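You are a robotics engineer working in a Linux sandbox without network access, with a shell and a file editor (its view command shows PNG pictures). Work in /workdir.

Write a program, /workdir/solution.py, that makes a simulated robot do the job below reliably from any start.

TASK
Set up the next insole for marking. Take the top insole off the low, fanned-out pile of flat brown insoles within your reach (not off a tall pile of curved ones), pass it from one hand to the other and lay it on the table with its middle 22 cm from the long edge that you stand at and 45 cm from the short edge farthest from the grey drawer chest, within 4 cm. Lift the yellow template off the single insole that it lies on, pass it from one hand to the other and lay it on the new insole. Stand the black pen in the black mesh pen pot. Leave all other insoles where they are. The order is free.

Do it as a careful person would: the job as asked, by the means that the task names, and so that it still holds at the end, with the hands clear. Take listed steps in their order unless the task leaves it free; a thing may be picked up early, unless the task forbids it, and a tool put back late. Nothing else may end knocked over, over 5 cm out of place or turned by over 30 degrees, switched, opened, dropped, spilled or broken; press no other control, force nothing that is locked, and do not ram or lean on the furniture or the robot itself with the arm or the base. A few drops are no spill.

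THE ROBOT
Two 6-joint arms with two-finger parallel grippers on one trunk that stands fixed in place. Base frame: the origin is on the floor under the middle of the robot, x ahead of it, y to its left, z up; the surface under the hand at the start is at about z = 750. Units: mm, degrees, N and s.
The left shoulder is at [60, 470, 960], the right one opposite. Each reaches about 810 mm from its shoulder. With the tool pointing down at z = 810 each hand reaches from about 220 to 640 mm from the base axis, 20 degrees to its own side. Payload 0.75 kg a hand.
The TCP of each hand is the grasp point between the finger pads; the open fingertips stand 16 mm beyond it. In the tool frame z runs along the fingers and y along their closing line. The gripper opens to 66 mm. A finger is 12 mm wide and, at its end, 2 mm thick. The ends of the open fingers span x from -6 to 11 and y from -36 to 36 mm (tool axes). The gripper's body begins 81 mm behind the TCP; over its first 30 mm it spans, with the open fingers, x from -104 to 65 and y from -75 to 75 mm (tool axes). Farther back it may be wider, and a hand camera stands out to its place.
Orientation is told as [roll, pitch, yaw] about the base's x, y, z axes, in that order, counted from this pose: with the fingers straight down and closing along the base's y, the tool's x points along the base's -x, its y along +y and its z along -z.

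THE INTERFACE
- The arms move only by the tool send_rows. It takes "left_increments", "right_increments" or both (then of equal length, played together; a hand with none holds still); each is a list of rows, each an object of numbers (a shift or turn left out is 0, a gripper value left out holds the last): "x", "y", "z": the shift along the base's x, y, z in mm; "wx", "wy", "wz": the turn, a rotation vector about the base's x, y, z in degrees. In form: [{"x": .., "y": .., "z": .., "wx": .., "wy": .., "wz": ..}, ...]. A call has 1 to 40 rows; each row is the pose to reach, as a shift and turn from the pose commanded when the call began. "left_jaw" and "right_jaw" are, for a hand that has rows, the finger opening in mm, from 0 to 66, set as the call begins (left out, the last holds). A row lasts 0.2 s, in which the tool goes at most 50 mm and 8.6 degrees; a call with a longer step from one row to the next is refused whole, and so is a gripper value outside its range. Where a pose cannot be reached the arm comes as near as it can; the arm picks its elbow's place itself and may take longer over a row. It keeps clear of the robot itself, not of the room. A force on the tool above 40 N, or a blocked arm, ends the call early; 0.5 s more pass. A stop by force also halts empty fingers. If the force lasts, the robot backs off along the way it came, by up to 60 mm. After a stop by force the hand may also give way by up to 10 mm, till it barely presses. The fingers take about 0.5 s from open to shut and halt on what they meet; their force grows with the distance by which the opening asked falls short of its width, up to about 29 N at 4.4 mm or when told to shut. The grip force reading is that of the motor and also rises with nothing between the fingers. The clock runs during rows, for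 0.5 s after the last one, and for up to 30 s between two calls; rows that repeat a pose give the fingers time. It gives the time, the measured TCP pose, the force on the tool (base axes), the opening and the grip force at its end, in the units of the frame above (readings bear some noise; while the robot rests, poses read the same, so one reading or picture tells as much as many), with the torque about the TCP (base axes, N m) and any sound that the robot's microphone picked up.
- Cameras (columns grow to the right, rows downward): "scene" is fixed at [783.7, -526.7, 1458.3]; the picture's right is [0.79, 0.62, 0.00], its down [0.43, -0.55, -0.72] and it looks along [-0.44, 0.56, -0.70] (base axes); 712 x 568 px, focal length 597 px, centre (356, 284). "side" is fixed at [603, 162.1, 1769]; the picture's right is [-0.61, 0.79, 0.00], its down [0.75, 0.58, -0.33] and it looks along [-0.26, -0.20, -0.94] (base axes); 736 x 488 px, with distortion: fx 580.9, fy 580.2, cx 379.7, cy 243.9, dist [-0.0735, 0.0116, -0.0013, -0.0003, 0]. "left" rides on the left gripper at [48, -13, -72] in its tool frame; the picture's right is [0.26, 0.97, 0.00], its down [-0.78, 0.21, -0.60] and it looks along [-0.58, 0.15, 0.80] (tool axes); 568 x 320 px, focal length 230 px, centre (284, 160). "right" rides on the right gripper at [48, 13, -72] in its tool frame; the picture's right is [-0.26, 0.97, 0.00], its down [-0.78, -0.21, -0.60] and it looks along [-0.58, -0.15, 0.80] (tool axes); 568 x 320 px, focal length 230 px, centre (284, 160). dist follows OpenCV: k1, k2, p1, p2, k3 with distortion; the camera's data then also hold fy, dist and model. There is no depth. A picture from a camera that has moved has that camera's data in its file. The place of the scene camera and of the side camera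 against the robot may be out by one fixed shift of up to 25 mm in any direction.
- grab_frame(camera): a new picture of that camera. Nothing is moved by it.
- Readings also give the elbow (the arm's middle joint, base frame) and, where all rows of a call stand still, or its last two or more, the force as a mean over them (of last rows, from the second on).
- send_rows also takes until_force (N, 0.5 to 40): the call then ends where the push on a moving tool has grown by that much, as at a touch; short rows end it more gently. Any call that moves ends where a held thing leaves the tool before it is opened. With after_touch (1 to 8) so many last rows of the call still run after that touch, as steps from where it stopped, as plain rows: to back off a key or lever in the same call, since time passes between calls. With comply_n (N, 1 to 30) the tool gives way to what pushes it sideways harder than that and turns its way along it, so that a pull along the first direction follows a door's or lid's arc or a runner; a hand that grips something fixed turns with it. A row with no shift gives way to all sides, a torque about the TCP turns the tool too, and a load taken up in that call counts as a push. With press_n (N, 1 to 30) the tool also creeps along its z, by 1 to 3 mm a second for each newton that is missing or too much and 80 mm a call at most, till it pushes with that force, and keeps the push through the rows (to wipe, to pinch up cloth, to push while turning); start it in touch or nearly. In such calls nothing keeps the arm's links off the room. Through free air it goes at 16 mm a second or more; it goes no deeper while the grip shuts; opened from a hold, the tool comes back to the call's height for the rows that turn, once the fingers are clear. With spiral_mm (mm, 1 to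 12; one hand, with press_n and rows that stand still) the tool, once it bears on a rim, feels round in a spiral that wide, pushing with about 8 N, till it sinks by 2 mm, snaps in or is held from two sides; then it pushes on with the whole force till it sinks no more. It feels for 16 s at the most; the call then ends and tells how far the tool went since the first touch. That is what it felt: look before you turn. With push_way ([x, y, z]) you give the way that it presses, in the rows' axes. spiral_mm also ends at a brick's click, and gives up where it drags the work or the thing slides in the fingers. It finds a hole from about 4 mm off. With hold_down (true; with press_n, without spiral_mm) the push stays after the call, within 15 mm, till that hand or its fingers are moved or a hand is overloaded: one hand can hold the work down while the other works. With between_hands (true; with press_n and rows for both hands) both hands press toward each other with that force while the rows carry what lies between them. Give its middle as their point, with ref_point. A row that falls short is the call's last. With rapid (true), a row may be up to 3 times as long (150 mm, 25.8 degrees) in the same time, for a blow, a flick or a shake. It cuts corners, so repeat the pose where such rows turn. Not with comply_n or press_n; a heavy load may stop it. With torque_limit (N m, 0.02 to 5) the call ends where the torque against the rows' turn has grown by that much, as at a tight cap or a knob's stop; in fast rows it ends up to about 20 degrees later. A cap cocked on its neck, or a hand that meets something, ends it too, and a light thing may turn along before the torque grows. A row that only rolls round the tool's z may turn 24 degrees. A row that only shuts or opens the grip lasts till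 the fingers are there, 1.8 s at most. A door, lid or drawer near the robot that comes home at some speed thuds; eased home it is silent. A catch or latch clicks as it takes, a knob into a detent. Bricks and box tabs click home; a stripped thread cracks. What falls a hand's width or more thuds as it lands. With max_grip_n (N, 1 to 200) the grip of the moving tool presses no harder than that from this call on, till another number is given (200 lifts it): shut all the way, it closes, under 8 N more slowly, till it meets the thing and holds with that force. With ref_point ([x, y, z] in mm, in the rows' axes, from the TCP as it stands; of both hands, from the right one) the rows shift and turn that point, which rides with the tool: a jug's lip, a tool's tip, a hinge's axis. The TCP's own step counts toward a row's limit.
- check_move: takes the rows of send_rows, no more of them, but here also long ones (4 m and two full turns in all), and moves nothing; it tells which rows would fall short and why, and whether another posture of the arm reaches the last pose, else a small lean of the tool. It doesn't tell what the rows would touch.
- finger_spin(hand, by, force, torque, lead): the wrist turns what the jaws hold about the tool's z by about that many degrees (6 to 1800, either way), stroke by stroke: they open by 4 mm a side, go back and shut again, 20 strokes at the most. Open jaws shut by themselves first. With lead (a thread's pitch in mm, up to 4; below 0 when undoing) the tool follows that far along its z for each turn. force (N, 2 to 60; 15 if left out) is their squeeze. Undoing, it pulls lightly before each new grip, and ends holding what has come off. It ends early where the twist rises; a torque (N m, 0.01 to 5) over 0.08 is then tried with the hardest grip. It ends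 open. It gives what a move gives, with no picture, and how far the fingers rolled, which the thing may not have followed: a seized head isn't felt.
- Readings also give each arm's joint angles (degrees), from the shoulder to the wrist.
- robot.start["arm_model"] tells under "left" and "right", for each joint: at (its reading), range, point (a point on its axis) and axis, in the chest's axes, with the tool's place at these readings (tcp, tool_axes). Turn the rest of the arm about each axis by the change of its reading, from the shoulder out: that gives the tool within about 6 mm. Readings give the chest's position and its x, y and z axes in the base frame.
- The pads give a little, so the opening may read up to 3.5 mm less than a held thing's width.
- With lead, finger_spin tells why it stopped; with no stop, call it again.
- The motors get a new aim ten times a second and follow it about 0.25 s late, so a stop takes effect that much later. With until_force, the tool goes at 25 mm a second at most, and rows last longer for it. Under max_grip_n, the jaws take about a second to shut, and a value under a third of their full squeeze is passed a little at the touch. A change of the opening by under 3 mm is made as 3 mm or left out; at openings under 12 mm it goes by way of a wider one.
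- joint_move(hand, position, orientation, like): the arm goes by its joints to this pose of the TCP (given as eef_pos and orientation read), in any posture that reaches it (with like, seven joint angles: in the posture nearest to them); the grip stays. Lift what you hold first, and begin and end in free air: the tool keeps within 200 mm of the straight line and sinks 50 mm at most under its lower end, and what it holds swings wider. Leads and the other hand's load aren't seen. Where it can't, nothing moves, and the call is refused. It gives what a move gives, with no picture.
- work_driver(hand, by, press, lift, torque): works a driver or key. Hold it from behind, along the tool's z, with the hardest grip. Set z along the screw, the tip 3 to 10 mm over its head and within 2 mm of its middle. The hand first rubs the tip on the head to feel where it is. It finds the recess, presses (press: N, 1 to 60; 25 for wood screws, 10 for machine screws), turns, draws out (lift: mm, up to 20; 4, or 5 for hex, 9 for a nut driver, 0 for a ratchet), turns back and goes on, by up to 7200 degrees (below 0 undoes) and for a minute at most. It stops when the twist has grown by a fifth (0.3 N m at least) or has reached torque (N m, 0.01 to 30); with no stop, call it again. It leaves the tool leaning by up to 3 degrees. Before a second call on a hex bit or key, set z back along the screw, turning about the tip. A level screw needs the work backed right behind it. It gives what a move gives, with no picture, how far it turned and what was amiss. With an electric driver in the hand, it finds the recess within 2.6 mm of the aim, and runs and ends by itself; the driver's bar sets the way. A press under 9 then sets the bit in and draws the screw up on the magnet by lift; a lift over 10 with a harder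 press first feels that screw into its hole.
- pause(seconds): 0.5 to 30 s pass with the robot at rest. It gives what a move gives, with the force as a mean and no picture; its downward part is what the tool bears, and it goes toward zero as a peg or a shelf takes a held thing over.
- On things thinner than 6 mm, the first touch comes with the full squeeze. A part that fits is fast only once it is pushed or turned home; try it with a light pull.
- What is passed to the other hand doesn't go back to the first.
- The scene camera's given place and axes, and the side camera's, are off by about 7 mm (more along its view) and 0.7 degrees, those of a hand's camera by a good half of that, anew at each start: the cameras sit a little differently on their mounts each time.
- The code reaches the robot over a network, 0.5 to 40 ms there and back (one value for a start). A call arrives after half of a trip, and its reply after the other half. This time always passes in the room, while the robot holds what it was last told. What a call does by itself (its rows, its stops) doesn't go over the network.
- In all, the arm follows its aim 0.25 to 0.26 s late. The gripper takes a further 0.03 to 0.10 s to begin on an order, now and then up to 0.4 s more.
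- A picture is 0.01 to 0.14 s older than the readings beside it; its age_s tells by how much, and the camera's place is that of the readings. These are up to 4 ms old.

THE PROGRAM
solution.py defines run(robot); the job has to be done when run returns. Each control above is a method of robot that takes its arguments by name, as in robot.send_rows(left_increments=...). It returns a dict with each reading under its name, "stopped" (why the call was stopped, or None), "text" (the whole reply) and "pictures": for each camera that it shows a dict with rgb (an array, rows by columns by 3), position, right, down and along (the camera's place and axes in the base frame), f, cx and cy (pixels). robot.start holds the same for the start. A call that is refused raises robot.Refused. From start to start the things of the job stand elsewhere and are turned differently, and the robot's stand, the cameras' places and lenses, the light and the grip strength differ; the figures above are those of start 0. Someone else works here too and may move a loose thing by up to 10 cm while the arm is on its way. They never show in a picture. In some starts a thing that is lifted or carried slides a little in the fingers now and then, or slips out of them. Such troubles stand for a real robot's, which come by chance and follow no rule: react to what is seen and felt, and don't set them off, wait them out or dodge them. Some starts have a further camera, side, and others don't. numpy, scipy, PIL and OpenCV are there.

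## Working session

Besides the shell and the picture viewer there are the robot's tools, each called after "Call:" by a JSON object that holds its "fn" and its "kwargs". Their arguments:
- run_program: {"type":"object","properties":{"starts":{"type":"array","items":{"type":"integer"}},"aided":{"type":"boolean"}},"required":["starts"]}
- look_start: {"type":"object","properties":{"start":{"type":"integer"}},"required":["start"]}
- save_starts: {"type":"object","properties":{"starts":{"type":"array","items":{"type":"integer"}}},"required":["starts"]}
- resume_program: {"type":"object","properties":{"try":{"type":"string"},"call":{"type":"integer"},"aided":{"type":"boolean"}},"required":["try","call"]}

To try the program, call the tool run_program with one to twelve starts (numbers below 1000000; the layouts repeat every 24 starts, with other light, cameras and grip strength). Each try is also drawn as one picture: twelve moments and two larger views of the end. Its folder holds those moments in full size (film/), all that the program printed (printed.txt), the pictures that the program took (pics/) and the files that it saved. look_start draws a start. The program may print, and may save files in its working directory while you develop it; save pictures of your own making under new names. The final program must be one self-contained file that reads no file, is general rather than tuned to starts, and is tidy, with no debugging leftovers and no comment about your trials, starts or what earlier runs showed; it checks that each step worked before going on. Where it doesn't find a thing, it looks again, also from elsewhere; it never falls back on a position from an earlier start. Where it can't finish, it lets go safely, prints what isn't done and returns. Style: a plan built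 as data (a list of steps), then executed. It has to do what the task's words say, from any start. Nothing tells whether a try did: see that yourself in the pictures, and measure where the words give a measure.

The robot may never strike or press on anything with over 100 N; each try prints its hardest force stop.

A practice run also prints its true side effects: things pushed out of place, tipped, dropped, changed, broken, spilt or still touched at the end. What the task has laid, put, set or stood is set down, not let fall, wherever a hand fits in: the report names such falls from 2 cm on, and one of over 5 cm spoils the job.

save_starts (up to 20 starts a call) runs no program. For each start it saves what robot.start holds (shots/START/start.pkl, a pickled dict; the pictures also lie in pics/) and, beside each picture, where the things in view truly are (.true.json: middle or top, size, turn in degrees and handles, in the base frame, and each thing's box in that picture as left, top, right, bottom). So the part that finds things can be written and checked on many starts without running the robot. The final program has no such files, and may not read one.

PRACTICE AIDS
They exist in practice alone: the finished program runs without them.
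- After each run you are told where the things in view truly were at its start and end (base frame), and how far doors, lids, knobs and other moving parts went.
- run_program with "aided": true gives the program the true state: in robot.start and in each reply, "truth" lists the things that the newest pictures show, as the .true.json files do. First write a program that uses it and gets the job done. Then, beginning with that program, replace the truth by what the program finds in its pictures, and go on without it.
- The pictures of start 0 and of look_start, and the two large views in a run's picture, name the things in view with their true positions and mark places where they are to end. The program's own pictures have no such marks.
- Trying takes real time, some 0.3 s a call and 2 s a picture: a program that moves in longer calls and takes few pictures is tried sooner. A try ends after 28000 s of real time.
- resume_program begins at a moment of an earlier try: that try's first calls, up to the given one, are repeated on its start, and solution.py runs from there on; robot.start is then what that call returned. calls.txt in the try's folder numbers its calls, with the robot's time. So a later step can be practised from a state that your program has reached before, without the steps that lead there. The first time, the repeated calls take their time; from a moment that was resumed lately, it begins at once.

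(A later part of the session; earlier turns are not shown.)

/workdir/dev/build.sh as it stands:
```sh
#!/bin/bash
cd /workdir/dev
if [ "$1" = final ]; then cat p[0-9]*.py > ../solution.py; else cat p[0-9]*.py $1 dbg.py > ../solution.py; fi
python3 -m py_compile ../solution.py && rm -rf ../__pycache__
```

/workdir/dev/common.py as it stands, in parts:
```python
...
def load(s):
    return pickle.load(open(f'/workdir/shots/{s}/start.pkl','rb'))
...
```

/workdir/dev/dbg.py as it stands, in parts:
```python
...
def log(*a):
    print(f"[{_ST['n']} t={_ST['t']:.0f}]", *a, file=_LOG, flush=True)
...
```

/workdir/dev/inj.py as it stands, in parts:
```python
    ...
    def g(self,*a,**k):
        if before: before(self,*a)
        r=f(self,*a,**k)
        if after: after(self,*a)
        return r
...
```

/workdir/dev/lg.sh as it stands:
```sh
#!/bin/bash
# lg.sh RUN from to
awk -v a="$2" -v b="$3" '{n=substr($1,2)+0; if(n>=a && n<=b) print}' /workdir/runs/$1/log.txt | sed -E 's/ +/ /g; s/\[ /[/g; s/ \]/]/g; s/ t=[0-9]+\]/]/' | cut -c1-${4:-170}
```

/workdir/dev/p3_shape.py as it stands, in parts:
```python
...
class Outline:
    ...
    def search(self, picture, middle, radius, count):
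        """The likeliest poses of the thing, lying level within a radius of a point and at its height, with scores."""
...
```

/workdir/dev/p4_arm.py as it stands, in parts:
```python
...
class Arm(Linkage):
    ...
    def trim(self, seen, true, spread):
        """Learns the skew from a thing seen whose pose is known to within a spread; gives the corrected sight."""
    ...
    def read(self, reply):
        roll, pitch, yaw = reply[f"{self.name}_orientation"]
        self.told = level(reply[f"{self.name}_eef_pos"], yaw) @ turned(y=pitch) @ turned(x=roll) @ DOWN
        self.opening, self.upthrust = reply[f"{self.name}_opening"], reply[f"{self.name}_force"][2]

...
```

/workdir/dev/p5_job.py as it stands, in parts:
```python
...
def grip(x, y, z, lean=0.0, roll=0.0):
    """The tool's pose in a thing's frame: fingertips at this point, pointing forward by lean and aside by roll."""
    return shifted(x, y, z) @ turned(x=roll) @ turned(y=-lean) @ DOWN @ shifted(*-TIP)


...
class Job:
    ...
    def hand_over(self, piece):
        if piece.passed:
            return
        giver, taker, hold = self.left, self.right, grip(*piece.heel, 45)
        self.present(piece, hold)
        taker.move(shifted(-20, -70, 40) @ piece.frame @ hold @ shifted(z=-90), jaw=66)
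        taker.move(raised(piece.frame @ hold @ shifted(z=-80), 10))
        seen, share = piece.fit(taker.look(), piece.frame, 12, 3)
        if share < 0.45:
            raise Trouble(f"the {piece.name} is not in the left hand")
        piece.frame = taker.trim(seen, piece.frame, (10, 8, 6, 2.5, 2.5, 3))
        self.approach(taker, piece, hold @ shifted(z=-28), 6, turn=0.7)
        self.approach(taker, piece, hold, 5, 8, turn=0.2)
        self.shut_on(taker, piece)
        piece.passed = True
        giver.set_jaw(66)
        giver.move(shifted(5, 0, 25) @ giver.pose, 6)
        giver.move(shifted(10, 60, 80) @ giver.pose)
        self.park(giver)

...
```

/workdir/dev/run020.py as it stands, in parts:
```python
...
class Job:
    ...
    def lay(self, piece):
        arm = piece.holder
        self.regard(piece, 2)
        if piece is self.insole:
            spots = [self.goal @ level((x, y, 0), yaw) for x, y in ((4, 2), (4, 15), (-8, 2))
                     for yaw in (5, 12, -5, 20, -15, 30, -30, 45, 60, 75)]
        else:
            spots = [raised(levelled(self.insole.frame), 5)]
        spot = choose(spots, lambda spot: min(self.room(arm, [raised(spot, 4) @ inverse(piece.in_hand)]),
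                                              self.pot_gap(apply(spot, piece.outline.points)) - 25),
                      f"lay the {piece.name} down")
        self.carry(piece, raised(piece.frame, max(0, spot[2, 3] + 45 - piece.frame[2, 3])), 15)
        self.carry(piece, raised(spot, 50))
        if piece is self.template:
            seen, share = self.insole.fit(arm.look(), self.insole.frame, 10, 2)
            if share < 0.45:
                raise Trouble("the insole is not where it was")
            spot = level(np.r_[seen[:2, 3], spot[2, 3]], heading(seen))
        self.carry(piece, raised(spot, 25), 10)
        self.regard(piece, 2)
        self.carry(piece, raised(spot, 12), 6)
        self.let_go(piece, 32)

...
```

View /workdir/view/z.png

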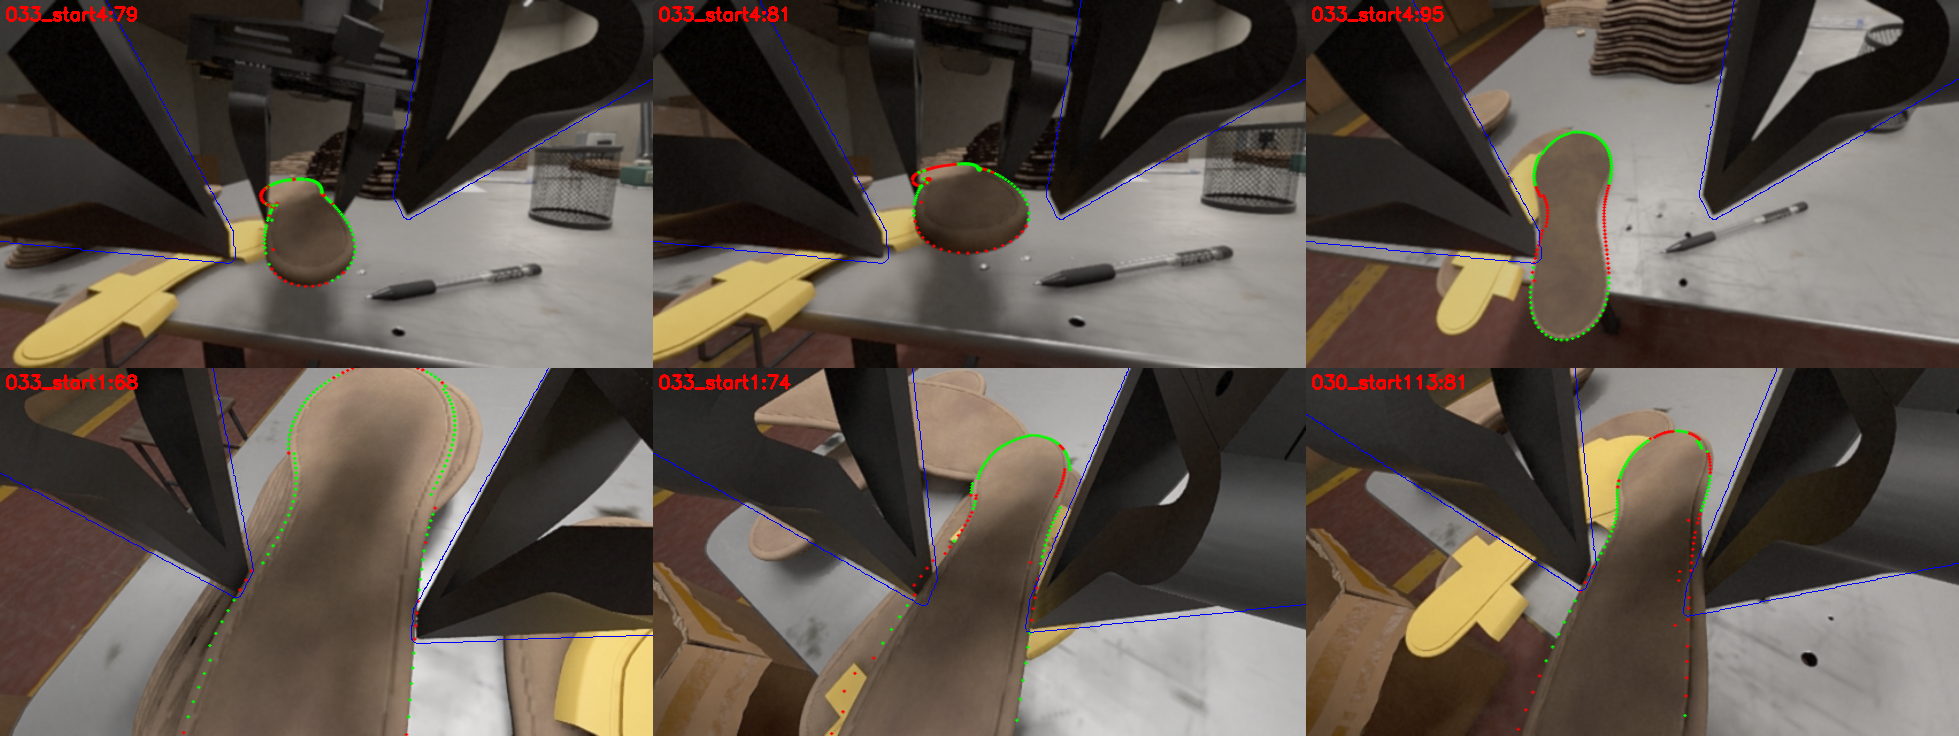

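```bash
cd /workdir/dev && ./lg.sh 033_start4 68 78 170 | grep -v " move"; python3 - <<'EOF'
import glob,re,numpy as np
from scipy.spatial.transform import Rotation as R
def vec(s): return np.array([float(v) for v in s.split()])
def roll(v):
    M=R.from_rotvec(np.radians(v[3:])).as_matrix(); return np.degrees(np.arcsin(M[2,1])), -np.degrees(np.arcsin(M[2,0]))
for r in sorted(glob.glob('/workdir/runs/0[23]*/log.txt')):
    run=r.split('/')[3]
    if int(run[:3])<24: continue
    L=[re.sub(r' +',' ',l).replace('[ ','[').replace(' ]',']') for l in open(r)]
    ph='';tt='';out=[]
    for i,l in enumerate(L):
        if '== ' in l and 'find' not in l: ph=l.split('== ')[1].strip(); reg=[]; first=None
        if ph!='hand_over insole': continue
        if 'truth ins' in l: tt=re.search(r'ins\([^)]* t(\d+)\)',l).group(1)
        if 'fit ins' in l:
            v=vec(re.search(r'pic \d+ \[([^\]]*)\]',l).group(1)); q=float(l.split('q=')[1]); reg.append((q,v)); last=(q,v)
        if ' tip ' in l: g=max(reg,key=lambda x:x[0]); reg=[]
        if 'trim' in l: first=last
        if 'r jaw 0 ' in l and first:
            print(run,'regard %5.1f q%.2f'%(roll(g[1])[0],g[0]),'| taker sees %5.1f q%.2f'%(roll(first[1])[0],first[0]),'| used %5.1f pitch %5.1f'%roll(last[1]),'| true tilt',tt); break
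EOF
```

```text
[68] truth ins(523,326,796 y15 t1) tem(415,175,759 y-5 t3) pen(424,-42,755 y-63 t0) pot(622,-220,799 y66 t0)
[68] fit ins pic 68 [521.6 325.6 792.8 -1.3 0.1 14.7] d [-0.4 -0.1 -0.2 0.2 -0.1 -0.] q=0.88
[68] rel [-48.5 -1.3 -1.6 8.4 5.7 0.4]
[70] == hand_over insole
[74] truth ins(427,84,819 y22 t1) tem(415,175,759 y-5 t3) pen(424,-42,755 y-63 t0) pot(622,-220,799 y66 t0)
[74] fit ins pic 74 [427.1 82.8 815.6 -6.6 -1.1 24.8] d [-0.2 -2.2 1.5 -6.6 -2.3 4.6] q=0.86
[74] fit ins pic 74 [427.8 83.5 815. -3.4 -1. 24.6] d [1.9 -1.9 6.6 -0.9 -8.2 3.7] q=0.82
[74] fit ins pic 74 [425.9 84.5 809. 0.5 9.4 25.4] d [2. -0.9 6.1 3.7 -3.7 3.] q=0.43
[74] fit ins pic 74 [419.3 85.3 797.6 -2.3 19.8 25.3] d [-1.6 0. 0.7 1.8 -1.5 2.] q=0.31
[74] fit ins pic 74 [426.5 82.6 815.2 -5.9 -1. 24.7] d [-1.5 -1.7 -4.7 -8.6 4.3 5.2] q=0.84
[74] tip 0.7
[77] truth ins(426,85,814 y23 t0) tem(415,175,759 y-5 t3) pen(424,-42,755 y-63 t0) pot(622,-220,799 y66 t0)
[77] fit ins pic 77 [427.1 79.3 811.7 -6.9 -0.6 20.6] d [0. -3.5 -3.9 -0.3 0.2 -4.1] q=0.63
[77] trim [-0. 3.5 3.9 0.3 -0.2 4.1] left [1.8 -0.2 2.1 0.8 0.3 3.] skew [-0.4 0.6 -1.1 1. 1.6 -0.4]
024_start0 regard  -3.3 q0.84 | taker sees  -2.5 q0.79 | used  -2.7 pitch   0.1 | true tilt 0
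024_start1 regard  -1.8 q0.68 | taker sees  -2.8 q0.76 | used  -2.5 pitch   0.5 | true tilt 1
024_start2 regard  -2.9 q0.76 | taker sees  -2.2 q0.73 | used  -2.0 pitch   0.4 | true tilt 1
024_start3 regard   1.9 q0.92 | taker sees   4.1 q0.86 | used   3.2 pitch   1.3 | true tilt 2
024_start4 regard  -4.3 q0.87 | taker sees  -1.1 q0.74 | used  -1.8 pitch   4.1 | true tilt 4
024_start5 regard  -0.1 q0.77 | taker sees  -1.0 q0.71 | used  -1.1 pitch   1.2 | true tilt 1
024_start6 regard  -1.9 q0.78 | taker sees  -3.2 q0.68 | used  -2.4 pitch   0.7 | true tilt 0
024_start7 regard  -1.0 q0.89 | taker sees   0.1 q0.74 | used  -0.1 pitch   0.1 | true tilt 1
024_start8 regard  -2.3 q0.77 | taker sees  -2.7 q0.76 | used  -2.5 pitch  -0.1 | true tilt 2
024_start9 regard  -2.2 q0.93 | taker sees  -0.7 q0.79 | used  -1.1 pitch   0.1 | true tilt 2
025_start0 regard  -2.6 q0.87 | taker sees  -2.8 q0.79 | used  -3.2 pitch  -0.4 | true tilt 0
025_start1 regard  -1.1 q0.67 | taker sees  -2.3 q0.76 | used  -2.2 pitch   0.1 | true tilt 1
025_start2 regard  -2.2 q0.77 | taker sees  -1.4 q0.76 | used  -1.9 pitch   0.4 | true tilt 1
025_start3 regard  -2.9 q0.81 | taker sees  -1.6 q0.67 | used  -2.5 pitch   0.7 | true tilt 1
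025_start4 regard  -3.8 q0.90 | taker sees  -3.4 q0.68 | used  -3.7 pitch  -0.9 | true tilt 2
025_start5 regard   1.0 q0.82 | taker sees   0.1 q0.69 | used  -0.0 pitch   1.1 | true tilt 2
025_start6 regard  -1.5 q0.82 | taker sees  -1.2 q0.72 | used  -1.3 pitch   1.7 | true tilt 0
025_start7 regard  -1.6 q0.88 | taker sees  -3.8 q0.75 | used  -3.5 pitch   0.2 | true tilt 1
025_start9 regard  -2.8 q0.89 | taker sees  -0.1 q0.78 | used  -0.7 pitch  -0.4 | true tilt 1
026_start1 regard   0.3 q0.76 | taker sees  -1.1 q0.80 | used  -1.0 pitch  -2.6 | true tilt 5
026_start10 regard  -3.1 q0.72 | taker sees  -3.4 q0.62 | used  -3.5 pitch  -2.6 | true tilt 3
026_start11 regard  -0.2 q0.75 | taker sees  -0.1 q0.79 | used  -0.0 pitch  -0.1 | true tilt 2
026_start12 regard   0.6 q0.83 | taker sees   3.1 q0.83 | used   2.8 pitch  -0.8 | true tilt 3
026_start2 regard  -3.4 q0.86 | taker sees  -3.4 q0.72 | used  -3.3 pitch   0.2 | true tilt 0
026_start3 regard  -2.3 q0.81 | taker sees  -3.1 q0.73 | used  -3.3 pitch   0.8 | true tilt 1
026_start4 regard  -4.2 q0.91 | taker sees  -3.5 q0.71 | used  -3.4 pitch  -0.3 | true tilt 1
026_start6 regard  -2.3 q0.90 | taker sees  -3.8 q0.79 | used  -3.6 pitch   0.7 | true tilt 0
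026_start7 regard  -3.7 q0.81 | taker sees  -4.0 q0.63 | used  -3.7 pitch   0.7 | true tilt 1
027_start1 regard  -1.1 q0.70 | taker sees  -0.4 q0.78 | used  -0.6 pitch   0.8 | true tilt 3
027_start11 regard  -0.1 q0.78 | taker sees  -1.4 q0.80 | used  -1.5 pitch  -1.4 | true tilt 3
027_start13 regard  -3.3 q0.88 | taker sees  -2.5 q0.71 | used  -2.7 pitch   0.1 | true tilt 1
027_start14 regard  -0.9 q0.88 | taker sees  -0.9 q0.70 | used  -0.9 pitch   0.7 | true tilt 0
027_start2 regard  -2.0 q0.86 | taker sees  -1.7 q0.74 | used  -1.8 pitch   0.1 | true tilt 1
027_start3 regard  -3.3 q0.82 | taker sees  -0.2 q0.67 | used  -1.7 pitch   0.8 | true tilt 1
027_start6 regard  -2.6 q0.82 | taker sees  -2.4 q0.72 | used  -2.1 pitch   1.4 | true tilt 1
027_start7 regard  -3.0 q0.72 | taker sees  -4.9 q0.71 | used  -4.6 pitch   0.3 | true tilt 2
028_start13 regard  -3.0 q0.87 | taker sees  -2.7 q0.64 | used  -2.5 pitch  -0.4 | true tilt 2
028_start14 regard   0.5 q0.91 | taker sees  -0.6 q0.75 | used  -0.3 pitch  -1.0 | true tilt 1
028_start15 regard  -0.4 q0.80 | taker sees   0.1 q0.73 | used  -0.2 pitch  -3.1 | true tilt 5
028_start16 regard  -3.5 q0.75 | taker sees  -3.9 q0.61 | used  -4.5 pitch   0.7 | true tilt 2
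028_start19 regard  -2.0 q0.82 | taker sees  -0.6 q0.78 | used  -0.1 pitch   0.9 | true tilt 2
028_start22 regard  -2.7 q0.81 | taker sees  -1.3 q0.72 | used  -1.2 pitch   0.7 | true tilt 2
029_start101 regard  -1.9 q0.67 | taker sees  -3.5 q0.67 | used  -3.6 pitch   1.3 | true tilt 
029_start102 regard  -1.9 q0.86 | taker sees  -4.4 q0.74 | used  -3.9 pitch  -0.2 | true tilt 
029_start103 regard  -2.7 q0.80 | taker sees  -4.7 q0.72 | used  -4.5 pitch   0.5 | true tilt 
029_start104 regard  -1.5 q0.78 | taker sees  -0.9 q0.81 | used  -1.1 pitch   0.3 | true tilt 
029_start105 regard  -3.6 q0.82 | taker sees  -1.9 q0.77 | used  -2.3 pitch   0.1 | true tilt 
029_start106 regard  -1.6 q0.71 | taker sees  -0.9 q0.81 | used  -1.1 pitch   1.1 | true tilt 
029_start107 regard   0.0 q0.76 | taker sees   0.7 q0.83 | used   0.6 pitch  -0.7 | true tilt 
029_start108 regard  -0.9 q0.80 | taker sees  -1.0 q0.71 | used  -1.4 pitch   0.2 | true tilt 
029_start109 regard  -3.0 q0.90 | taker sees  -3.7 q0.72 | used  -3.6 pitch   0.4 | true tilt 
029_start110 regard  -3.4 q0.74 | taker sees  -3.3 q0.76 | used  -3.3 pitch   0.7 | true tilt 
029_start111 regard  -0.9 q0.88 | taker sees  -0.8 q0.77 | used  -1.1 pitch   0.3 | true tilt 
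029_start112 regard  -5.2 q0.85 | taker sees  -7.0 q0.71 | used  -6.5 pitch   1.0 | true tilt 
030_start113 regard   0.0 q0.89 | taker sees   1.3 q0.85 | used   1.1 pitch   0.3 | true tilt 
030_start114 regard  -2.0 q0.81 | taker sees  -1.3 q0.72 | used  -0.8 pitch   0.0 | true tilt 
030_start115 regard  -1.1 q0.76 | taker sees   0.6 q0.81 | used   0.6 pitch   0.4 | true tilt 
030_start116 regard  -3.5 q0.77 | taker sees  -2.9 q0.79 | used  -3.0 pitch   1.1 | true tilt 
030_start117 regard  -1.1 q0.90 | taker sees  -4.7 q0.72 | used  -4.2 pitch   1.5 | true tilt 
030_start118 regard  -1.7 q0.78 | taker sees  -0.8 q0.69 | used  -0.7 pitch  -1.2 | true tilt 
030_start119 regard  -0.9 q0.84 | taker sees  -0.7 q0.74 | used  -0.9 pitch   0.4 | true tilt 
030_start120 regard  -2.9 q0.90 | taker sees  -3.6 q0.80 | used  -4.0 pitch   0.5 | true tilt 
030_start121 regard  -2.4 q0.65 | taker sees  -4.5 q0.77 | used  -4.4 pitch   0.1 | true tilt 
030_start122 regard  -3.7 q0.81 | taker sees  -4.1 q0.67 | used  -4.0 pitch  -0.6 | true tilt 
030_start123 regard  -4.6 q0.86 | taker sees  -3.7 q0.73 | used  -4.2 pitch   0.8 | true tilt 
030_start124 regard  -4.5 q0.85 | taker sees  -6.6 q0.72 | used  -6.1 pitch  -1.1 | true tilt 
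033_start0 regard   3.9 q0.80 | taker sees   5.2 q0.84 | used   4.7 pitch   0.1 | true tilt 5
033_start1 regard   0.4 q0.66 | taker sees   0.7 q0.74 | used   0.4 pitch  -8.5 | true tilt 9
033_start2 regard   0.5 q0.82 | taker sees   0.6 q0.77 | used   0.8 pitch   0.9 | true tilt 1
033_start3 regard  -2.4 q0.78 | taker sees  -3.2 q0.71 | used  -3.4 pitch   0.4 | true tilt 0
033_start4 regard  -6.6 q0.86 | taker sees  -6.9 q0.63 | used  -7.1 pitch  -0.2 | true tilt 1
033_start5 regard   6.7 q0.78 | taker sees   9.4 q0.81 | used   7.6 pitch   0.1 | true tilt 9
```

```bash
cd /workdir/dev && python3 - <<'EOF'
import glob,re,numpy as np
from scipy.spatial.transform import Rotation as R
out=[]
for r in sorted(glob.glob('/workdir/runs/0[23]*/log.txt')):
    if int(r.split('/')[3][:3])<24: continue
    ph=''
    for l in open(r):
        l=re.sub(r' +',' ',l).replace('[ ','[').replace(' ]',']')
        if '== ' in l and 'find' not in l: ph=l.split('== ')[1].strip()
        if ph=='hand_over template':
            if 'fit tpl' in l: v=np.array(re.search(r'pic \d+ \[([^\]]*)\]',l).group(1).split(),float)
            if 'r jaw 0 ' in l: out.append(np.degrees(np.arcsin(R.from_rotvec(np.radians(v[3:])).as_matrix()[2,1])))
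print('template roll at the pass',len(out),np.percentile(out,[0,10,50,90,100]).round(1))
s=open('p5_job.py').read()
old='''        piece.frame = taker.trim(seen, piece.frame, (10, 8, 6, 2.5, 2.5, 3))
'''
new=old+'''        if piece is self.insole:
            # Squeezed, it seems to hang lower on its left than it does; the hand is not to copy that.
            hold = grip(*piece.heel, 45, roll=max(0, -1.5 - np.degrees(piece.frame[2, 1])))
'''
assert old in s
open('p5_job.py','w').write(s.replace(old,new))
EOF
./build.sh "" && awk 'length > 120 {print FILENAME, FNR}' p*.py | grep "^p[0-9]"; echo built
```

```text
template roll at the pass 65 [-2.  -0.9  0.2  1.5  2.4]
built
```

Call:
{"fn": "run_program", "kwargs": {"starts": [1222,112,124], "aided": true}}

```text
start 1222: the program ran to its end; ended at 801 s after 342 calls; force stops 0; side effects: insole held was dropped, not set down; right insole was let fall 7 cm into its place; picture: runs/034_start1222/film.png
truly, at the start (base frame, mm): right insole middle [410.0, 261.0, 796.0], turned 0.0 degrees; table marking spot top [500.0, -20.0, 750.0], turned -90.0 degrees; left marking template middle [315.0, 125.0, 759.0], turned -5.0 degrees; pen middle [324.0, -92.0, 755.0], turned -63.0 degrees; pen pot middle [538.0, -237.0, 799.0], turned -45.0 degrees; left insole middle [351.0, 147.0, 755.0], turned -3.0 degrees; left insole middle [410.0, 264.0, 790.0], turned 0.0 degrees; left insole middle [410.0, 269.0, 784.0], turned 0.0 degrees; left insole middle [410.0, 276.0, 778.0], turned 0.0 degrees; left insole middle [410.0, 283.0, 773.0], turned 0.0 degrees; left insole middle [410.0, 290.0, 767.0], turned 0.0 degrees; left insole middle [410.0, 297.0, 761.0], turned 0.0 degrees; left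 insole middle [410.0, 304.0, 756.0], turned 0.0 degrees; wedge insole middle [687.0, 12.0, 812.0], turned -102.0 degrees; wedge insole middle [700.0, 9.0, 835.0], turned -103.0 degrees; wedge insole middle [694.0, 14.0, 820.0], turned -101.0 degrees
truly, at the end (base frame, mm): right insole middle [417.0, 154.0, 765.0], turned 17.0 degrees; table marking spot top [500.0, -20.0, 750.0], turned -90.0 degrees; left marking template middle [315.0, 124.0, 760.0], turned -5.0 degrees; pen middle [545.0, -239.0, 815.0], turned -17.0 degrees; pen pot middle [538.0, -237.0, 799.0], turned -44.0 degrees; left insole middle [410.0, 266.0, 790.0], turned -1.0 degrees; left insole middle [410.0, 269.0, 784.0], turned 0.0 degrees; left insole middle [410.0, 276.0, 779.0], turned 0.0 degrees; left insole middle [410.0, 283.0, 773.0], turned 0.0 degrees; left insole middle [410.0, 290.0, 767.0], turned 0.0 degrees; left insole middle [410.0, 297.0, 761.0], turned 0.0 degrees; left insole middle [410.0, 304.0, 756.0], turned 0.0 degrees; left insole middle [351.0, 147.0, 755.0], turned -3.0 degrees
Trying to lay the insole on the marking place: the left arm was stopped: stopped in row 9 (left hand): the held thing left the tool; the commanded pose is now the measured one
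Trying to lay the insole on the marking place: the insole is not to be seen
Trying to lay the insole on the marking place: the insole is not to be seen
Trying to lay the insole on the marking place: the insole is not to be seen
Trying to lay the insole on the marking place: the insole is not to be seen
Trying to lay the insole on the marking place: the insole is not to be seen
Not done: lay the insole on the marking place; lay the template on the insole
calls 342 pics 146 t 800.9

start 112: the program ran to its end; ended at 239 s after 163 calls; force stops 0; side effects: none; picture: runs/034_start112/film.png
truly, at the start (base frame, mm): right insole middle [460.0, 261.0, 796.0], turned 0.0 degrees; table marking spot top [550.0, -20.0, 750.0], turned -90.0 degrees; left marking template middle [365.0, 125.0, 759.0], turned -5.0 degrees; pen middle [374.0, -92.0, 755.0], turned -63.0 degrees; pen pot middle [537.0, -261.0, 799.0], turned 174.0 degrees; left insole middle [401.0, 147.0, 755.0], turned -3.0 degrees; left insole middle [460.0, 264.0, 790.0], turned 0.0 degrees; left insole middle [460.0, 269.0, 784.0], turned 0.0 degrees; left insole middle [460.0, 276.0, 778.0], turned 0.0 degrees; left insole middle [460.0, 283.0, 773.0], turned 0.0 degrees; left insole middle [460.0, 290.0, 767.0], turned 0.0 degrees; left insole middle [460.0, 297.0, 761.0], turned 0.0 degrees; left insole middle [460.0, 304.0, 756.0], turned 0.0 degrees
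truly, at the end (base frame, mm): right insole middle [519.0, -49.0, 756.0], turned 11.0 degrees; table marking spot top [550.0, -20.0, 750.0], turned -90.0 degrees; left marking template middle [523.0, -44.0, 760.0], turned 9.0 degrees; pen middle [544.0, -263.0, 816.0], turned -18.0 degrees; pen pot middle [537.0, -261.0, 799.0], turned 174.0 degrees; left insole middle [401.0, 140.0, 755.0], turned -2.0 degrees; left insole middle [460.0, 267.0, 790.0], turned -1.0 degrees; left insole middle [460.0, 270.0, 784.0], turned 0.0 degrees; left insole middle [460.0, 277.0, 779.0], turned 0.0 degrees; left insole middle [460.0, 284.0, 773.0], turned 0.0 degrees; left insole middle [460.0, 290.0, 767.0], turned 0.0 degrees; left insole middle [460.0, 297.0, 761.0], turned 0.0 degrees; left insole middle [460.0, 304.0, 756.0], turned 0.0 degrees; wedge insole middle [726.0, 18.0, 790.0], turned -100.0 degrees; wedge insole middle [737.0, 12.0, 812.0], turned -102.0 degrees; wedge insole middle [733.0, 19.0, 797.0], turned -101.0 degrees
All done.
calls 163 pics 54 t 237.9

start 124: the program ran to its end; ended at 240 s after 161 calls; force stops 0; side effects: none; picture: runs/034_start124/film.png
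truly, at the start (base frame, mm): right insole middle [510.0, 311.0, 796.0], turned 0.0 degrees; table marking spot top [600.0, 30.0, 750.0], turned -90.0 degrees; left marking template middle [415.0, 175.0, 759.0], turned -5.0 degrees; pen middle [424.0, -42.0, 755.0], turned -63.0 degrees; pen pot middle [622.0, -220.0, 799.0], turned 66.0 degrees; left insole middle [451.0, 197.0, 755.0], turned -3.0 degrees; left insole middle [510.0, 314.0, 790.0], turned 0.0 degrees; left insole middle [510.0, 319.0, 784.0], turned 0.0 degrees; left insole middle [510.0, 326.0, 778.0], turned 0.0 degrees; left insole middle [510.0, 333.0, 773.0], turned 0.0 degrees; left insole middle [510.0, 340.0, 767.0], turned 0.0 degrees; left insole middle [510.0, 347.0, 761.0], turned 0.0 degrees; left insole middle [510.0, 354.0, 756.0], turned 0.0 degrees
truly, at the end (base frame, mm): right insole middle [571.0, -6.0, 756.0], turned 11.0 degrees; table marking spot top [600.0, 30.0, 750.0], turned -90.0 degrees; left marking template middle [576.0, -2.0, 761.0], turned 9.0 degrees; pen middle [630.0, -221.0, 816.0], turned -5.0 degrees; pen pot middle [622.0, -220.0, 799.0], turned 66.0 degrees; left insole middle [451.0, 191.0, 755.0], turned -2.0 degrees; left insole middle [510.0, 316.0, 790.0], turned -1.0 degrees; left insole middle [510.0, 319.0, 784.0], turned 0.0 degrees; left insole middle [510.0, 327.0, 779.0], turned 0.0 degrees; left insole middle [510.0, 333.0, 773.0], turned 0.0 degrees; left insole middle [510.0, 340.0, 767.0], turned 0.0 degrees; left insole middle [510.0, 347.0, 761.0], turned 0.0 degrees; left insole middle [510.0, 354.0, 756.0], turned 0.0 degrees; paper slip middle [775.0, -60.0, 751.0], its own corners [[738.0, -35.0, 750.0], [738.0, -85.0, 750.0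], [812.0, -85.0, 750.0], [812.0, -35.0, 750.0]], 100% lying open; wedge insole middle [776.0, 68.0, 790.0], turned -100.0 degrees; wedge insole middle [787.0, 62.0, 812.0], turned -102.0 degrees
All done.
calls 161 pics 53 t 239.4
```

```bash
cd /workdir/dev && ./lg.sh 034_start1222 58 100 170 | awk '!/fit ins/ || /q=0\.[6-9]/' | grep -v "r jaw" | head -70; ./lg.sh 028_start14 70 92 150 | grep -E "truth|TROUBLE|jaw 0|move" | head
```

```text
[58] fit ins pic 58 [409.5 260.4 792.9 -0.4 0.4 1.] d [-0.6 -0.9 -0.8 -0.5 -0.3 -0.] q=0.94
[58] rel [-50.4 -3.7 58.4 8.1 5. 0.4]
[59] l move 31 -> [365.8 252.4 835.6 7.1 5.4 1.3] err [2.5 -2.4 -1.9 -0.1 -0.2 0.2] F [2.8, -2.1, 5.6] op 66.0
[60] fit ins pic 60 [408.9 260.4 792.5 -0.7 0.1 1.1] d [-0.6 0. -0.4 -0.4 -0.3 0.1] q=0.95
[60] rel [-46.6 -8. 25.7 7.7 5.1 0.5]
[61] l move 9 -> [368.4 250.1 825.1 7. 5.3 1.5] err [-1.5 0.4 -0.4 -0. 0.1 -0.1] F [3.5, -2.5, 6.5] op 66.0
[62] fit ins pic 62 [408.6 260.3 792.3 -0.8 -0. 1.] d [-0.2 -0.2 -0.1 -0.1 -0.1 -0.1] q=0.95
[62] rel [-47.5 -7.4 17. 7.8 5.3 0.4]
[63] l move 2 -> [368.7 252.4 824.8 6.9 5.3 1.4] err [-0.9 0.1 -0.8 0.1 0.2 0.2] F [3.2, -3.8, 4.5] op 66.0
[64] fit ins pic 64 [408.9 260.3 792.4 -0.7 0. 1.] d [0.2 0.1 0. 0.1 0. 0.] q=0.95
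[64] rel [-47.1 -5.5 16.4 7.7 5.4 0.5]
[65] l move 6 -> [367.9 252.5 817.9 6.9 5.4 1.5] err [-0.4 0.3 1.7 -0.1 -0. 0.1] F [2.5, -2.4, 6.1] op 66.0
[66] fit ins pic 66 [408.9 260.2 792.5 -0.6 -0.1 1.] d [0. -0.1 0.1 0.1 -0.1 -0.] q=0.94
[66] rel [-47.1 -4.9 11.9 7.5 5.4 0.6]
[67] l move 3 -> [369.7 255.3 819.7 6.8 5.3 1.6] err [-0.8 0.1 -1. 0. 0.2 0.] F [1.1, -2.4, 5.6] op 66.0
[68] fit ins pic 68 [409. 260.4 791.9 -0.5 -0.2 0.9] d [0.1 0.2 -0.6 0.1 -0.1 -0.1] q=0.95
[68] rel [-45.8 -2.5 11.5 7.4 5.6 0.7]
[69] l move 3 -> [369.2 255.5 815.7 6.8 5.5 1.6] err [-0.6 0.2 2. -0.1 -0. 0.] F [2.7, -4.0, 6.9] op 66.0
[74] touch_down 12.5 False [369.3 255.1 806.3 6.6 5.4 1.6] steps 1.0/7 6.1/6 9.0/6 10.5/6 12.5/7 12.5/-4
[75] truth ins(410,260,795 y0 t0) tem(315,125,759 y-5 t3) pen(545,-239,815 y-17 t55) pot(538,-237,799 y-44 t0)
[75] fit ins pic 75 [408.6 260. 791.6 -0.5 -0.2 1.] d [-0.4 -0.4 -0.4 -0. 0. 0.1] q=0.95
[75] rel [-45. -2.1 -0.2 7.2 5.5 0.6]
[76] l jaw 0 -> 41.5 28.0 moved [-0.3 -1.4 1. -0. -0.1 -0.3]
[77] l move 55 -> [369.4 254. 862.6 6.7 5.3 1.3] err [0.2 1.3 -1.4 -0.1 0.1 0.1] F [-2.0, 0.6, -10.5] op 40.1
[77] == hand_over insole
[78] l move 0 -> [369.5 255.3 861.2 6.5 5.4 1.4] err [0.3 -0.5 0.5 -0.1 -0.1 0.] F [-0.6, 0.5, -9.0] op 40.1
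[79] !! stopped stopped in row 9 (left hand): the held thing left the tool; the commanded pose is now the measured one
[79] TEXT t: 115.7 | left_eef_pos: [378.2, 61.6, 851.6] | left_orientation: [9.2, 7.0, 8.5] | left_force: [13.8, -18.2, 1.0] | left_torque: [0.28, 0.27, 0.05] | left_open
[79] TROUBLE the left arm was stopped: stopped in row 9 (left hand): the held thing left the tool; the commanded pose is now the measured one
[79] l move 197 -> [382.2 58.3 861.3 6.7 6.1 10.3] err [-2.5 1.9 -9.9 1.5 0.2 -0.4] F [13.8, -18.2, 1.0] op 0.0
[79] == recover
[82] l jaw None -> 0.0 25.3 moved [-0.1 0.7 -0.5 0.1 0. -0.]
[83] l jaw 66 -> 66.0 0.0 moved [0. -0.1 0.1 -0. -0. 0.]
[84] l move 50 -> [385.6 54. 900.2 8.3 6.1 9.9] err [1.1 -1.3 0.6 0. -0. 0.] F [-21.5, 27.1, -5.1] op 66.0
[85] l move 60 -> [386.7 52.7 960.7 8.3 6.1 9.9] err [4.5 -3.5 0.6 -0. 0. 0.] F [-14.3, 18.0, -4.0] op 66.0
[86] l move 360 -> [320.8 400.1 1000. -0. -0. -15.] err [-1.9 0.6 1.7 -0.3 0.1 0.1] F [14.6, -5.3, 2.4] op 66.0
[86] == find_goal
[86] goal [478.2 -49.5 750. 0. 0. 1.1]
[86] == check_insole
[86] == find left insole
[87] l move 353 -> [328.2 58.2 916. 0. -0. 9.6] err [-0.9 1.9 -17. 1.6 1. -0.5] F [-11.7, 18.7, -2.0] op 66.0
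[88] truth ins(417,154,765 y17 t173) tem(315,124,760 y-5 t3) pen(545,-239,815 y-17 t55) pot(538,-237,799 y-44 t0)
[88] fit ins pic 88 [413.1 151.1 770.6 -5.8 6.7 16.7] d [-7.2 6.1 18.6 -6.3 6.2 7.8] q=0.62
[89] l move 75 -> [326.3 125.5 936.6 0. -0. 16.5] err [-2.3 0.7 -0.8 0.6 0.2 0.1] F [13.2, -17.0, 0.4] op 66.0
[90] fit ins pic 90 [406. 255.4 798.8 -6.4 5.4 3.2] d [2. -6.6 8.8 -6.4 5.4 3.2] q=0.63
[90] fit ins pic 90 [406.7 255.1 799.3 -6.5 5.9 3.6] d [2.7 5.1 -10.7 -6.5 5.9 3.6] q=0.64
[91] l move 128 -> [316.3 249.9 965.3 0. -0. 3.3] err [3.3 -2. 4.1 -0.9 0.3 0.6] F [12.1, -11.2, -0.4] op 66.0
[92] fit ins pic 92 [407.4 275.5 793. -1.3 1.9 -8.9] d [1.9 1.5 3. -1.2 2. -2.9] q=0.64
[92] fit ins pic 92 [407.2 276.2 790.8 -0.8 0.7 -9.6] d [1.7 6.3 20.8 -0.8 0.8 2.4] q=0.65
[92] fit ins pic 92 [408.1 275.6 780.2 -0.2 5.5 5.2] d [-1.5 -9.4 10.2 -0.6 5.5 -3.8] q=0.61
[92] fit ins pic 92 [408.1 275.7 779.5 0.1 5.3 5.3] d [-1.4 -12.2 27.5 -0.3 5.3 -3.7] q=0.60
[93] l move 155 -> [320.8 400.1 1000. -0. -0. -15.] err [-1.2 -1. 5. -0.6 -0.4 -0.] F [14.9, -4.2, 2.6] op 66.0
[96] l move 267 -> [334. 147.4 918. 0. -0. 6.] err [-0.5 5.7 -15.5 1.2 1.1 -0.3] F [-11.5, 14.1, -2.1] op 66.0
[97] fit ins pic 97 [411.3 160.6 757.7 -4.1 -0.2 9.] d [-12.7 3.7 5.7 -4. -0.4 3.] q=0.62
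[97] fit ins pic 97 [410.9 160.5 757.4 -3.5 -0.5 8.8] d [-4. 0.8 5.4 -3.5 -0.7 2.9] q=0.61
[97] fit ins pic 97 [409.6 260.4 794.9 -6.1 4.8 1.6] d [6.8 -3.3 4.9 -6.1 4.8 1.6] q=0.67
[97] fit ins pic 97 [420.5 266.9 786. -3. 4.5 -0.1] d [-10.3 -8.8 16. -3. 4.5 -0.1] q=0.63
[97] fit ins pic 97 [409.5 259.2 796.4 -6.2 5.4 2.4] d [0.7 9.4 -13.6 -6.4 5.2 -0.6] q=0.68
[98] l move 119 -> [319.1 255.9 962.4 0. -0. 2.1] err [0.1 -3.3 6.3 -0.2 -0.1 0.3] F [13.2, -10.9, 0.5] op 66.0
[99] fit ins pic 99 [407.8 276.4 791.4 -1.3 1.1 -9.6] d [-0.6 -1.6 1.4 -1.1 1.2 2.4] q=0.64
[99] fit ins pic 99 [408. 273. 794.1 -5.1 2.6 -5.8] d [-0.4 -1.1 4.1 -5. 2.9 0.2] q=0.64
[99] fit ins pic 99 [408.3 276.3 780.2 0.3 5.6 5.6] d [-1.1 -12.8 28.2 -0.2 5.6 -3.4] q=0.60
[100] l move 31 -> [318. 282.3 960.1 -0. -0. -5.9] err [-1.6 -0.2 0.5 -0. 0.3 0.4] F [13.5, -11.4, 2.3] op 66.0
[70] truth ins(560,261,795 y0 t0) tem(465,125,759 y-5 t3) pen(605,-223,815 y-6 t55) pot(597,-224,799 y-122 t0)
[71] l jaw 0 -> 44.4 18.0 moved [0.9 -0.2 1.3 -0.1 -0.3 -0.1]
[72] l move 55 -> [517.2 256.7 862.3 8. 6.2 1.1] err [1.5 -0.7 0.1 0.1 0. -0.1] F [-2.4, 1.3, -7.7] op 40.5
[73] l move 0 -> [518.6 256. 862.4 8.1 6.2 1.1] err [-0.1 -0.1 0.7 -0.1 -0.1 0.] F [-0.6, 0.2, -6.7] op 40.2
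[74] TROUBLE the left arm was stopped: stopped in row 9 (left hand): the held thing left the tool; the commanded pose is now the measured one
[74] l move 164 -> [435.3 114.5 861.9 6.4 6.7 20.6] err [0.1 1.3 -1.2 1. -0.1 -0.2] F [-3.8, 2.9, 0.1] op 0.0
[75] r jaw None -> 45.3 0.1 moved [-2.6 -1.8 1. 0.2 -0. -0.2]
[76] r jaw 66 -> 66.0 0.1 moved [-0. 0.4 0.2 -0.1 -0. -0.1]
[77] l jaw None -> 0.0 15.6 moved [0.2 0.2 0.1 -0. -0. -0.]
[78] l jaw 66 -> 65.7 0.1 moved [0.1 0. 0.1 -0. -0. -0.]
```

View /workdir/runs/034_start1222/film.png

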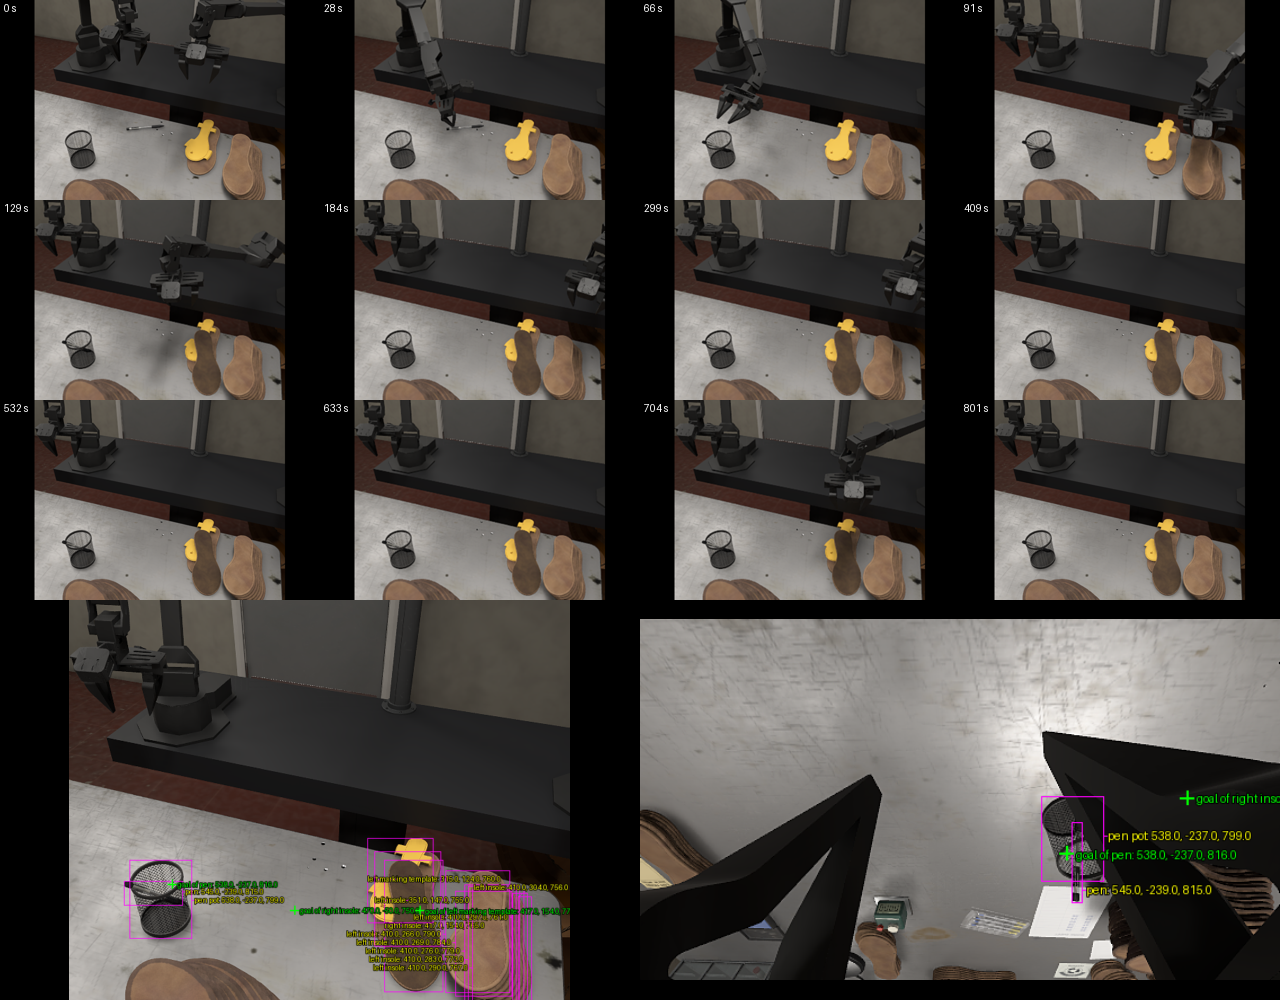

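```bash
cd /workdir && grep -l "max_grip" runs/*/solution.py dev/*.py dev/*.txt 2>/dev/null | sed 's/_start[0-9]*//' | sort -u; grep -h "max_grip\|set_jaw(0\|\.jaw(0\|shut(" runs/0{03,05,07,09,11,13}_*/solution.py 2>/dev/null | sort | uniq -c | sort -rn | head -20 | cut -c1-200; ls runs | sed 's/_start.*//' | uniq -c | tr '\n' ' '; python3 - <<'EOF'
import json,glob
t=json.load(open(glob.glob('/workdir/shots/0/pics/*scene.true.json')[0]))
for x in (t if isinstance(t,list) else t.get('things',t)):
    if x['name'] in('right insole','left marking template'): print(x)
EOF
```

```text
runs/012/solution.py
runs/013/solution.py
runs/015/solution.py
      4     L.set_jaw(0)
      2     R.set_jaw(0); R.look(); L.set_jaw(66); held = inverse(R.pose) @ F
      2         self.send([np.zeros(6)] * 8, opening, max_grip_n=force)
      2         R.set_jaw(0); F, q = INSOLE.fit(R.look(), F); rel(F, R); R.set_jaw(66); R.move(shifted(z=25) @ R.pose, 8)
      1 003       1 004       4 005       1 006       2 007       1 008       1 009       2 010       1 011       2 012       2 013       1 014       3 015       2 016       6 017       4 018       8 019      12 020       3 021       1 022       6 023      10 024       9 025       9 026       8 027       6 028      12 029      12 030      12 031       1 032       6 033       3 034 {'name': 'right insole', 'centre': [410.0, 261.0, 796.0], 'size': [254.0, 92.0, 11.0], 'yaw': 0.0, 'tilt': 0, 'foot_top_z': [790.0, 801.0], 'box': [402, 183, 530, 245]}
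{'name': 'left marking template', 'centre': [315.0, 125.0, 759.0], 'size': [231.0, 108.0, 13.0], 'yaw': -5.0, 'tilt': 3, 'foot_top_z': [748.0, 771.0], 'box': [327, 214, 431, 279]}
```

```bash
cd /workdir/runs && for f in 0{16,17,18,19,20,21,22,23}_*/log.txt; do grep -H "TROUBLE" $f | sed -E 's/ +/ /g' | cut -c1-130; done | awk -F'TROUBLE' '{split($1,a,"/"); k=a[1] $2; if(!(k in s)){s[k]=1; print a[1], $2}}' | cut -c1-120 | head -50; echo; grep -h " tip " 02[3-9]_*/log.txt 03*/log.txt | awk '{print $NF}' | python3 -c "
import sys,numpy as np
v=np.array([float(x) for x in sys.stdin]); print(len(v),np.percentile(v,[1,10,50,90,95,99]).round(1))"
```

```text
016_start0  the insole lies 26 mm from its place
017_start10  the left hand shut beside the insole
017_start10  the insole is not where it was
017_start10  the left hand cannot reach that far
017_start4  the template is not to be seen
017_start5  the insole is not in the left hand
017_start5  the left arm was stopped: stopped in row 5 (left hand): the force on the tool passed its li
017_start5  the insole lies 30 mm from its place
017_start8  a finger stands on the template
017_start9  the right hand cannot reach that far
020_start12  the insole is not where it was
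020_start17  the insole is not in the left hand
020_start17  the insole has slipped out
020_start18  the pen is not in the pot
020_start20  the left arm was stopped: stopped in row 7 (left hand): the held thing left the tool; the 

586 [-4.5 -0.5  0.2  1.4  3.4 10.9]grep: 022_*/log.txt: No such file or directory
```

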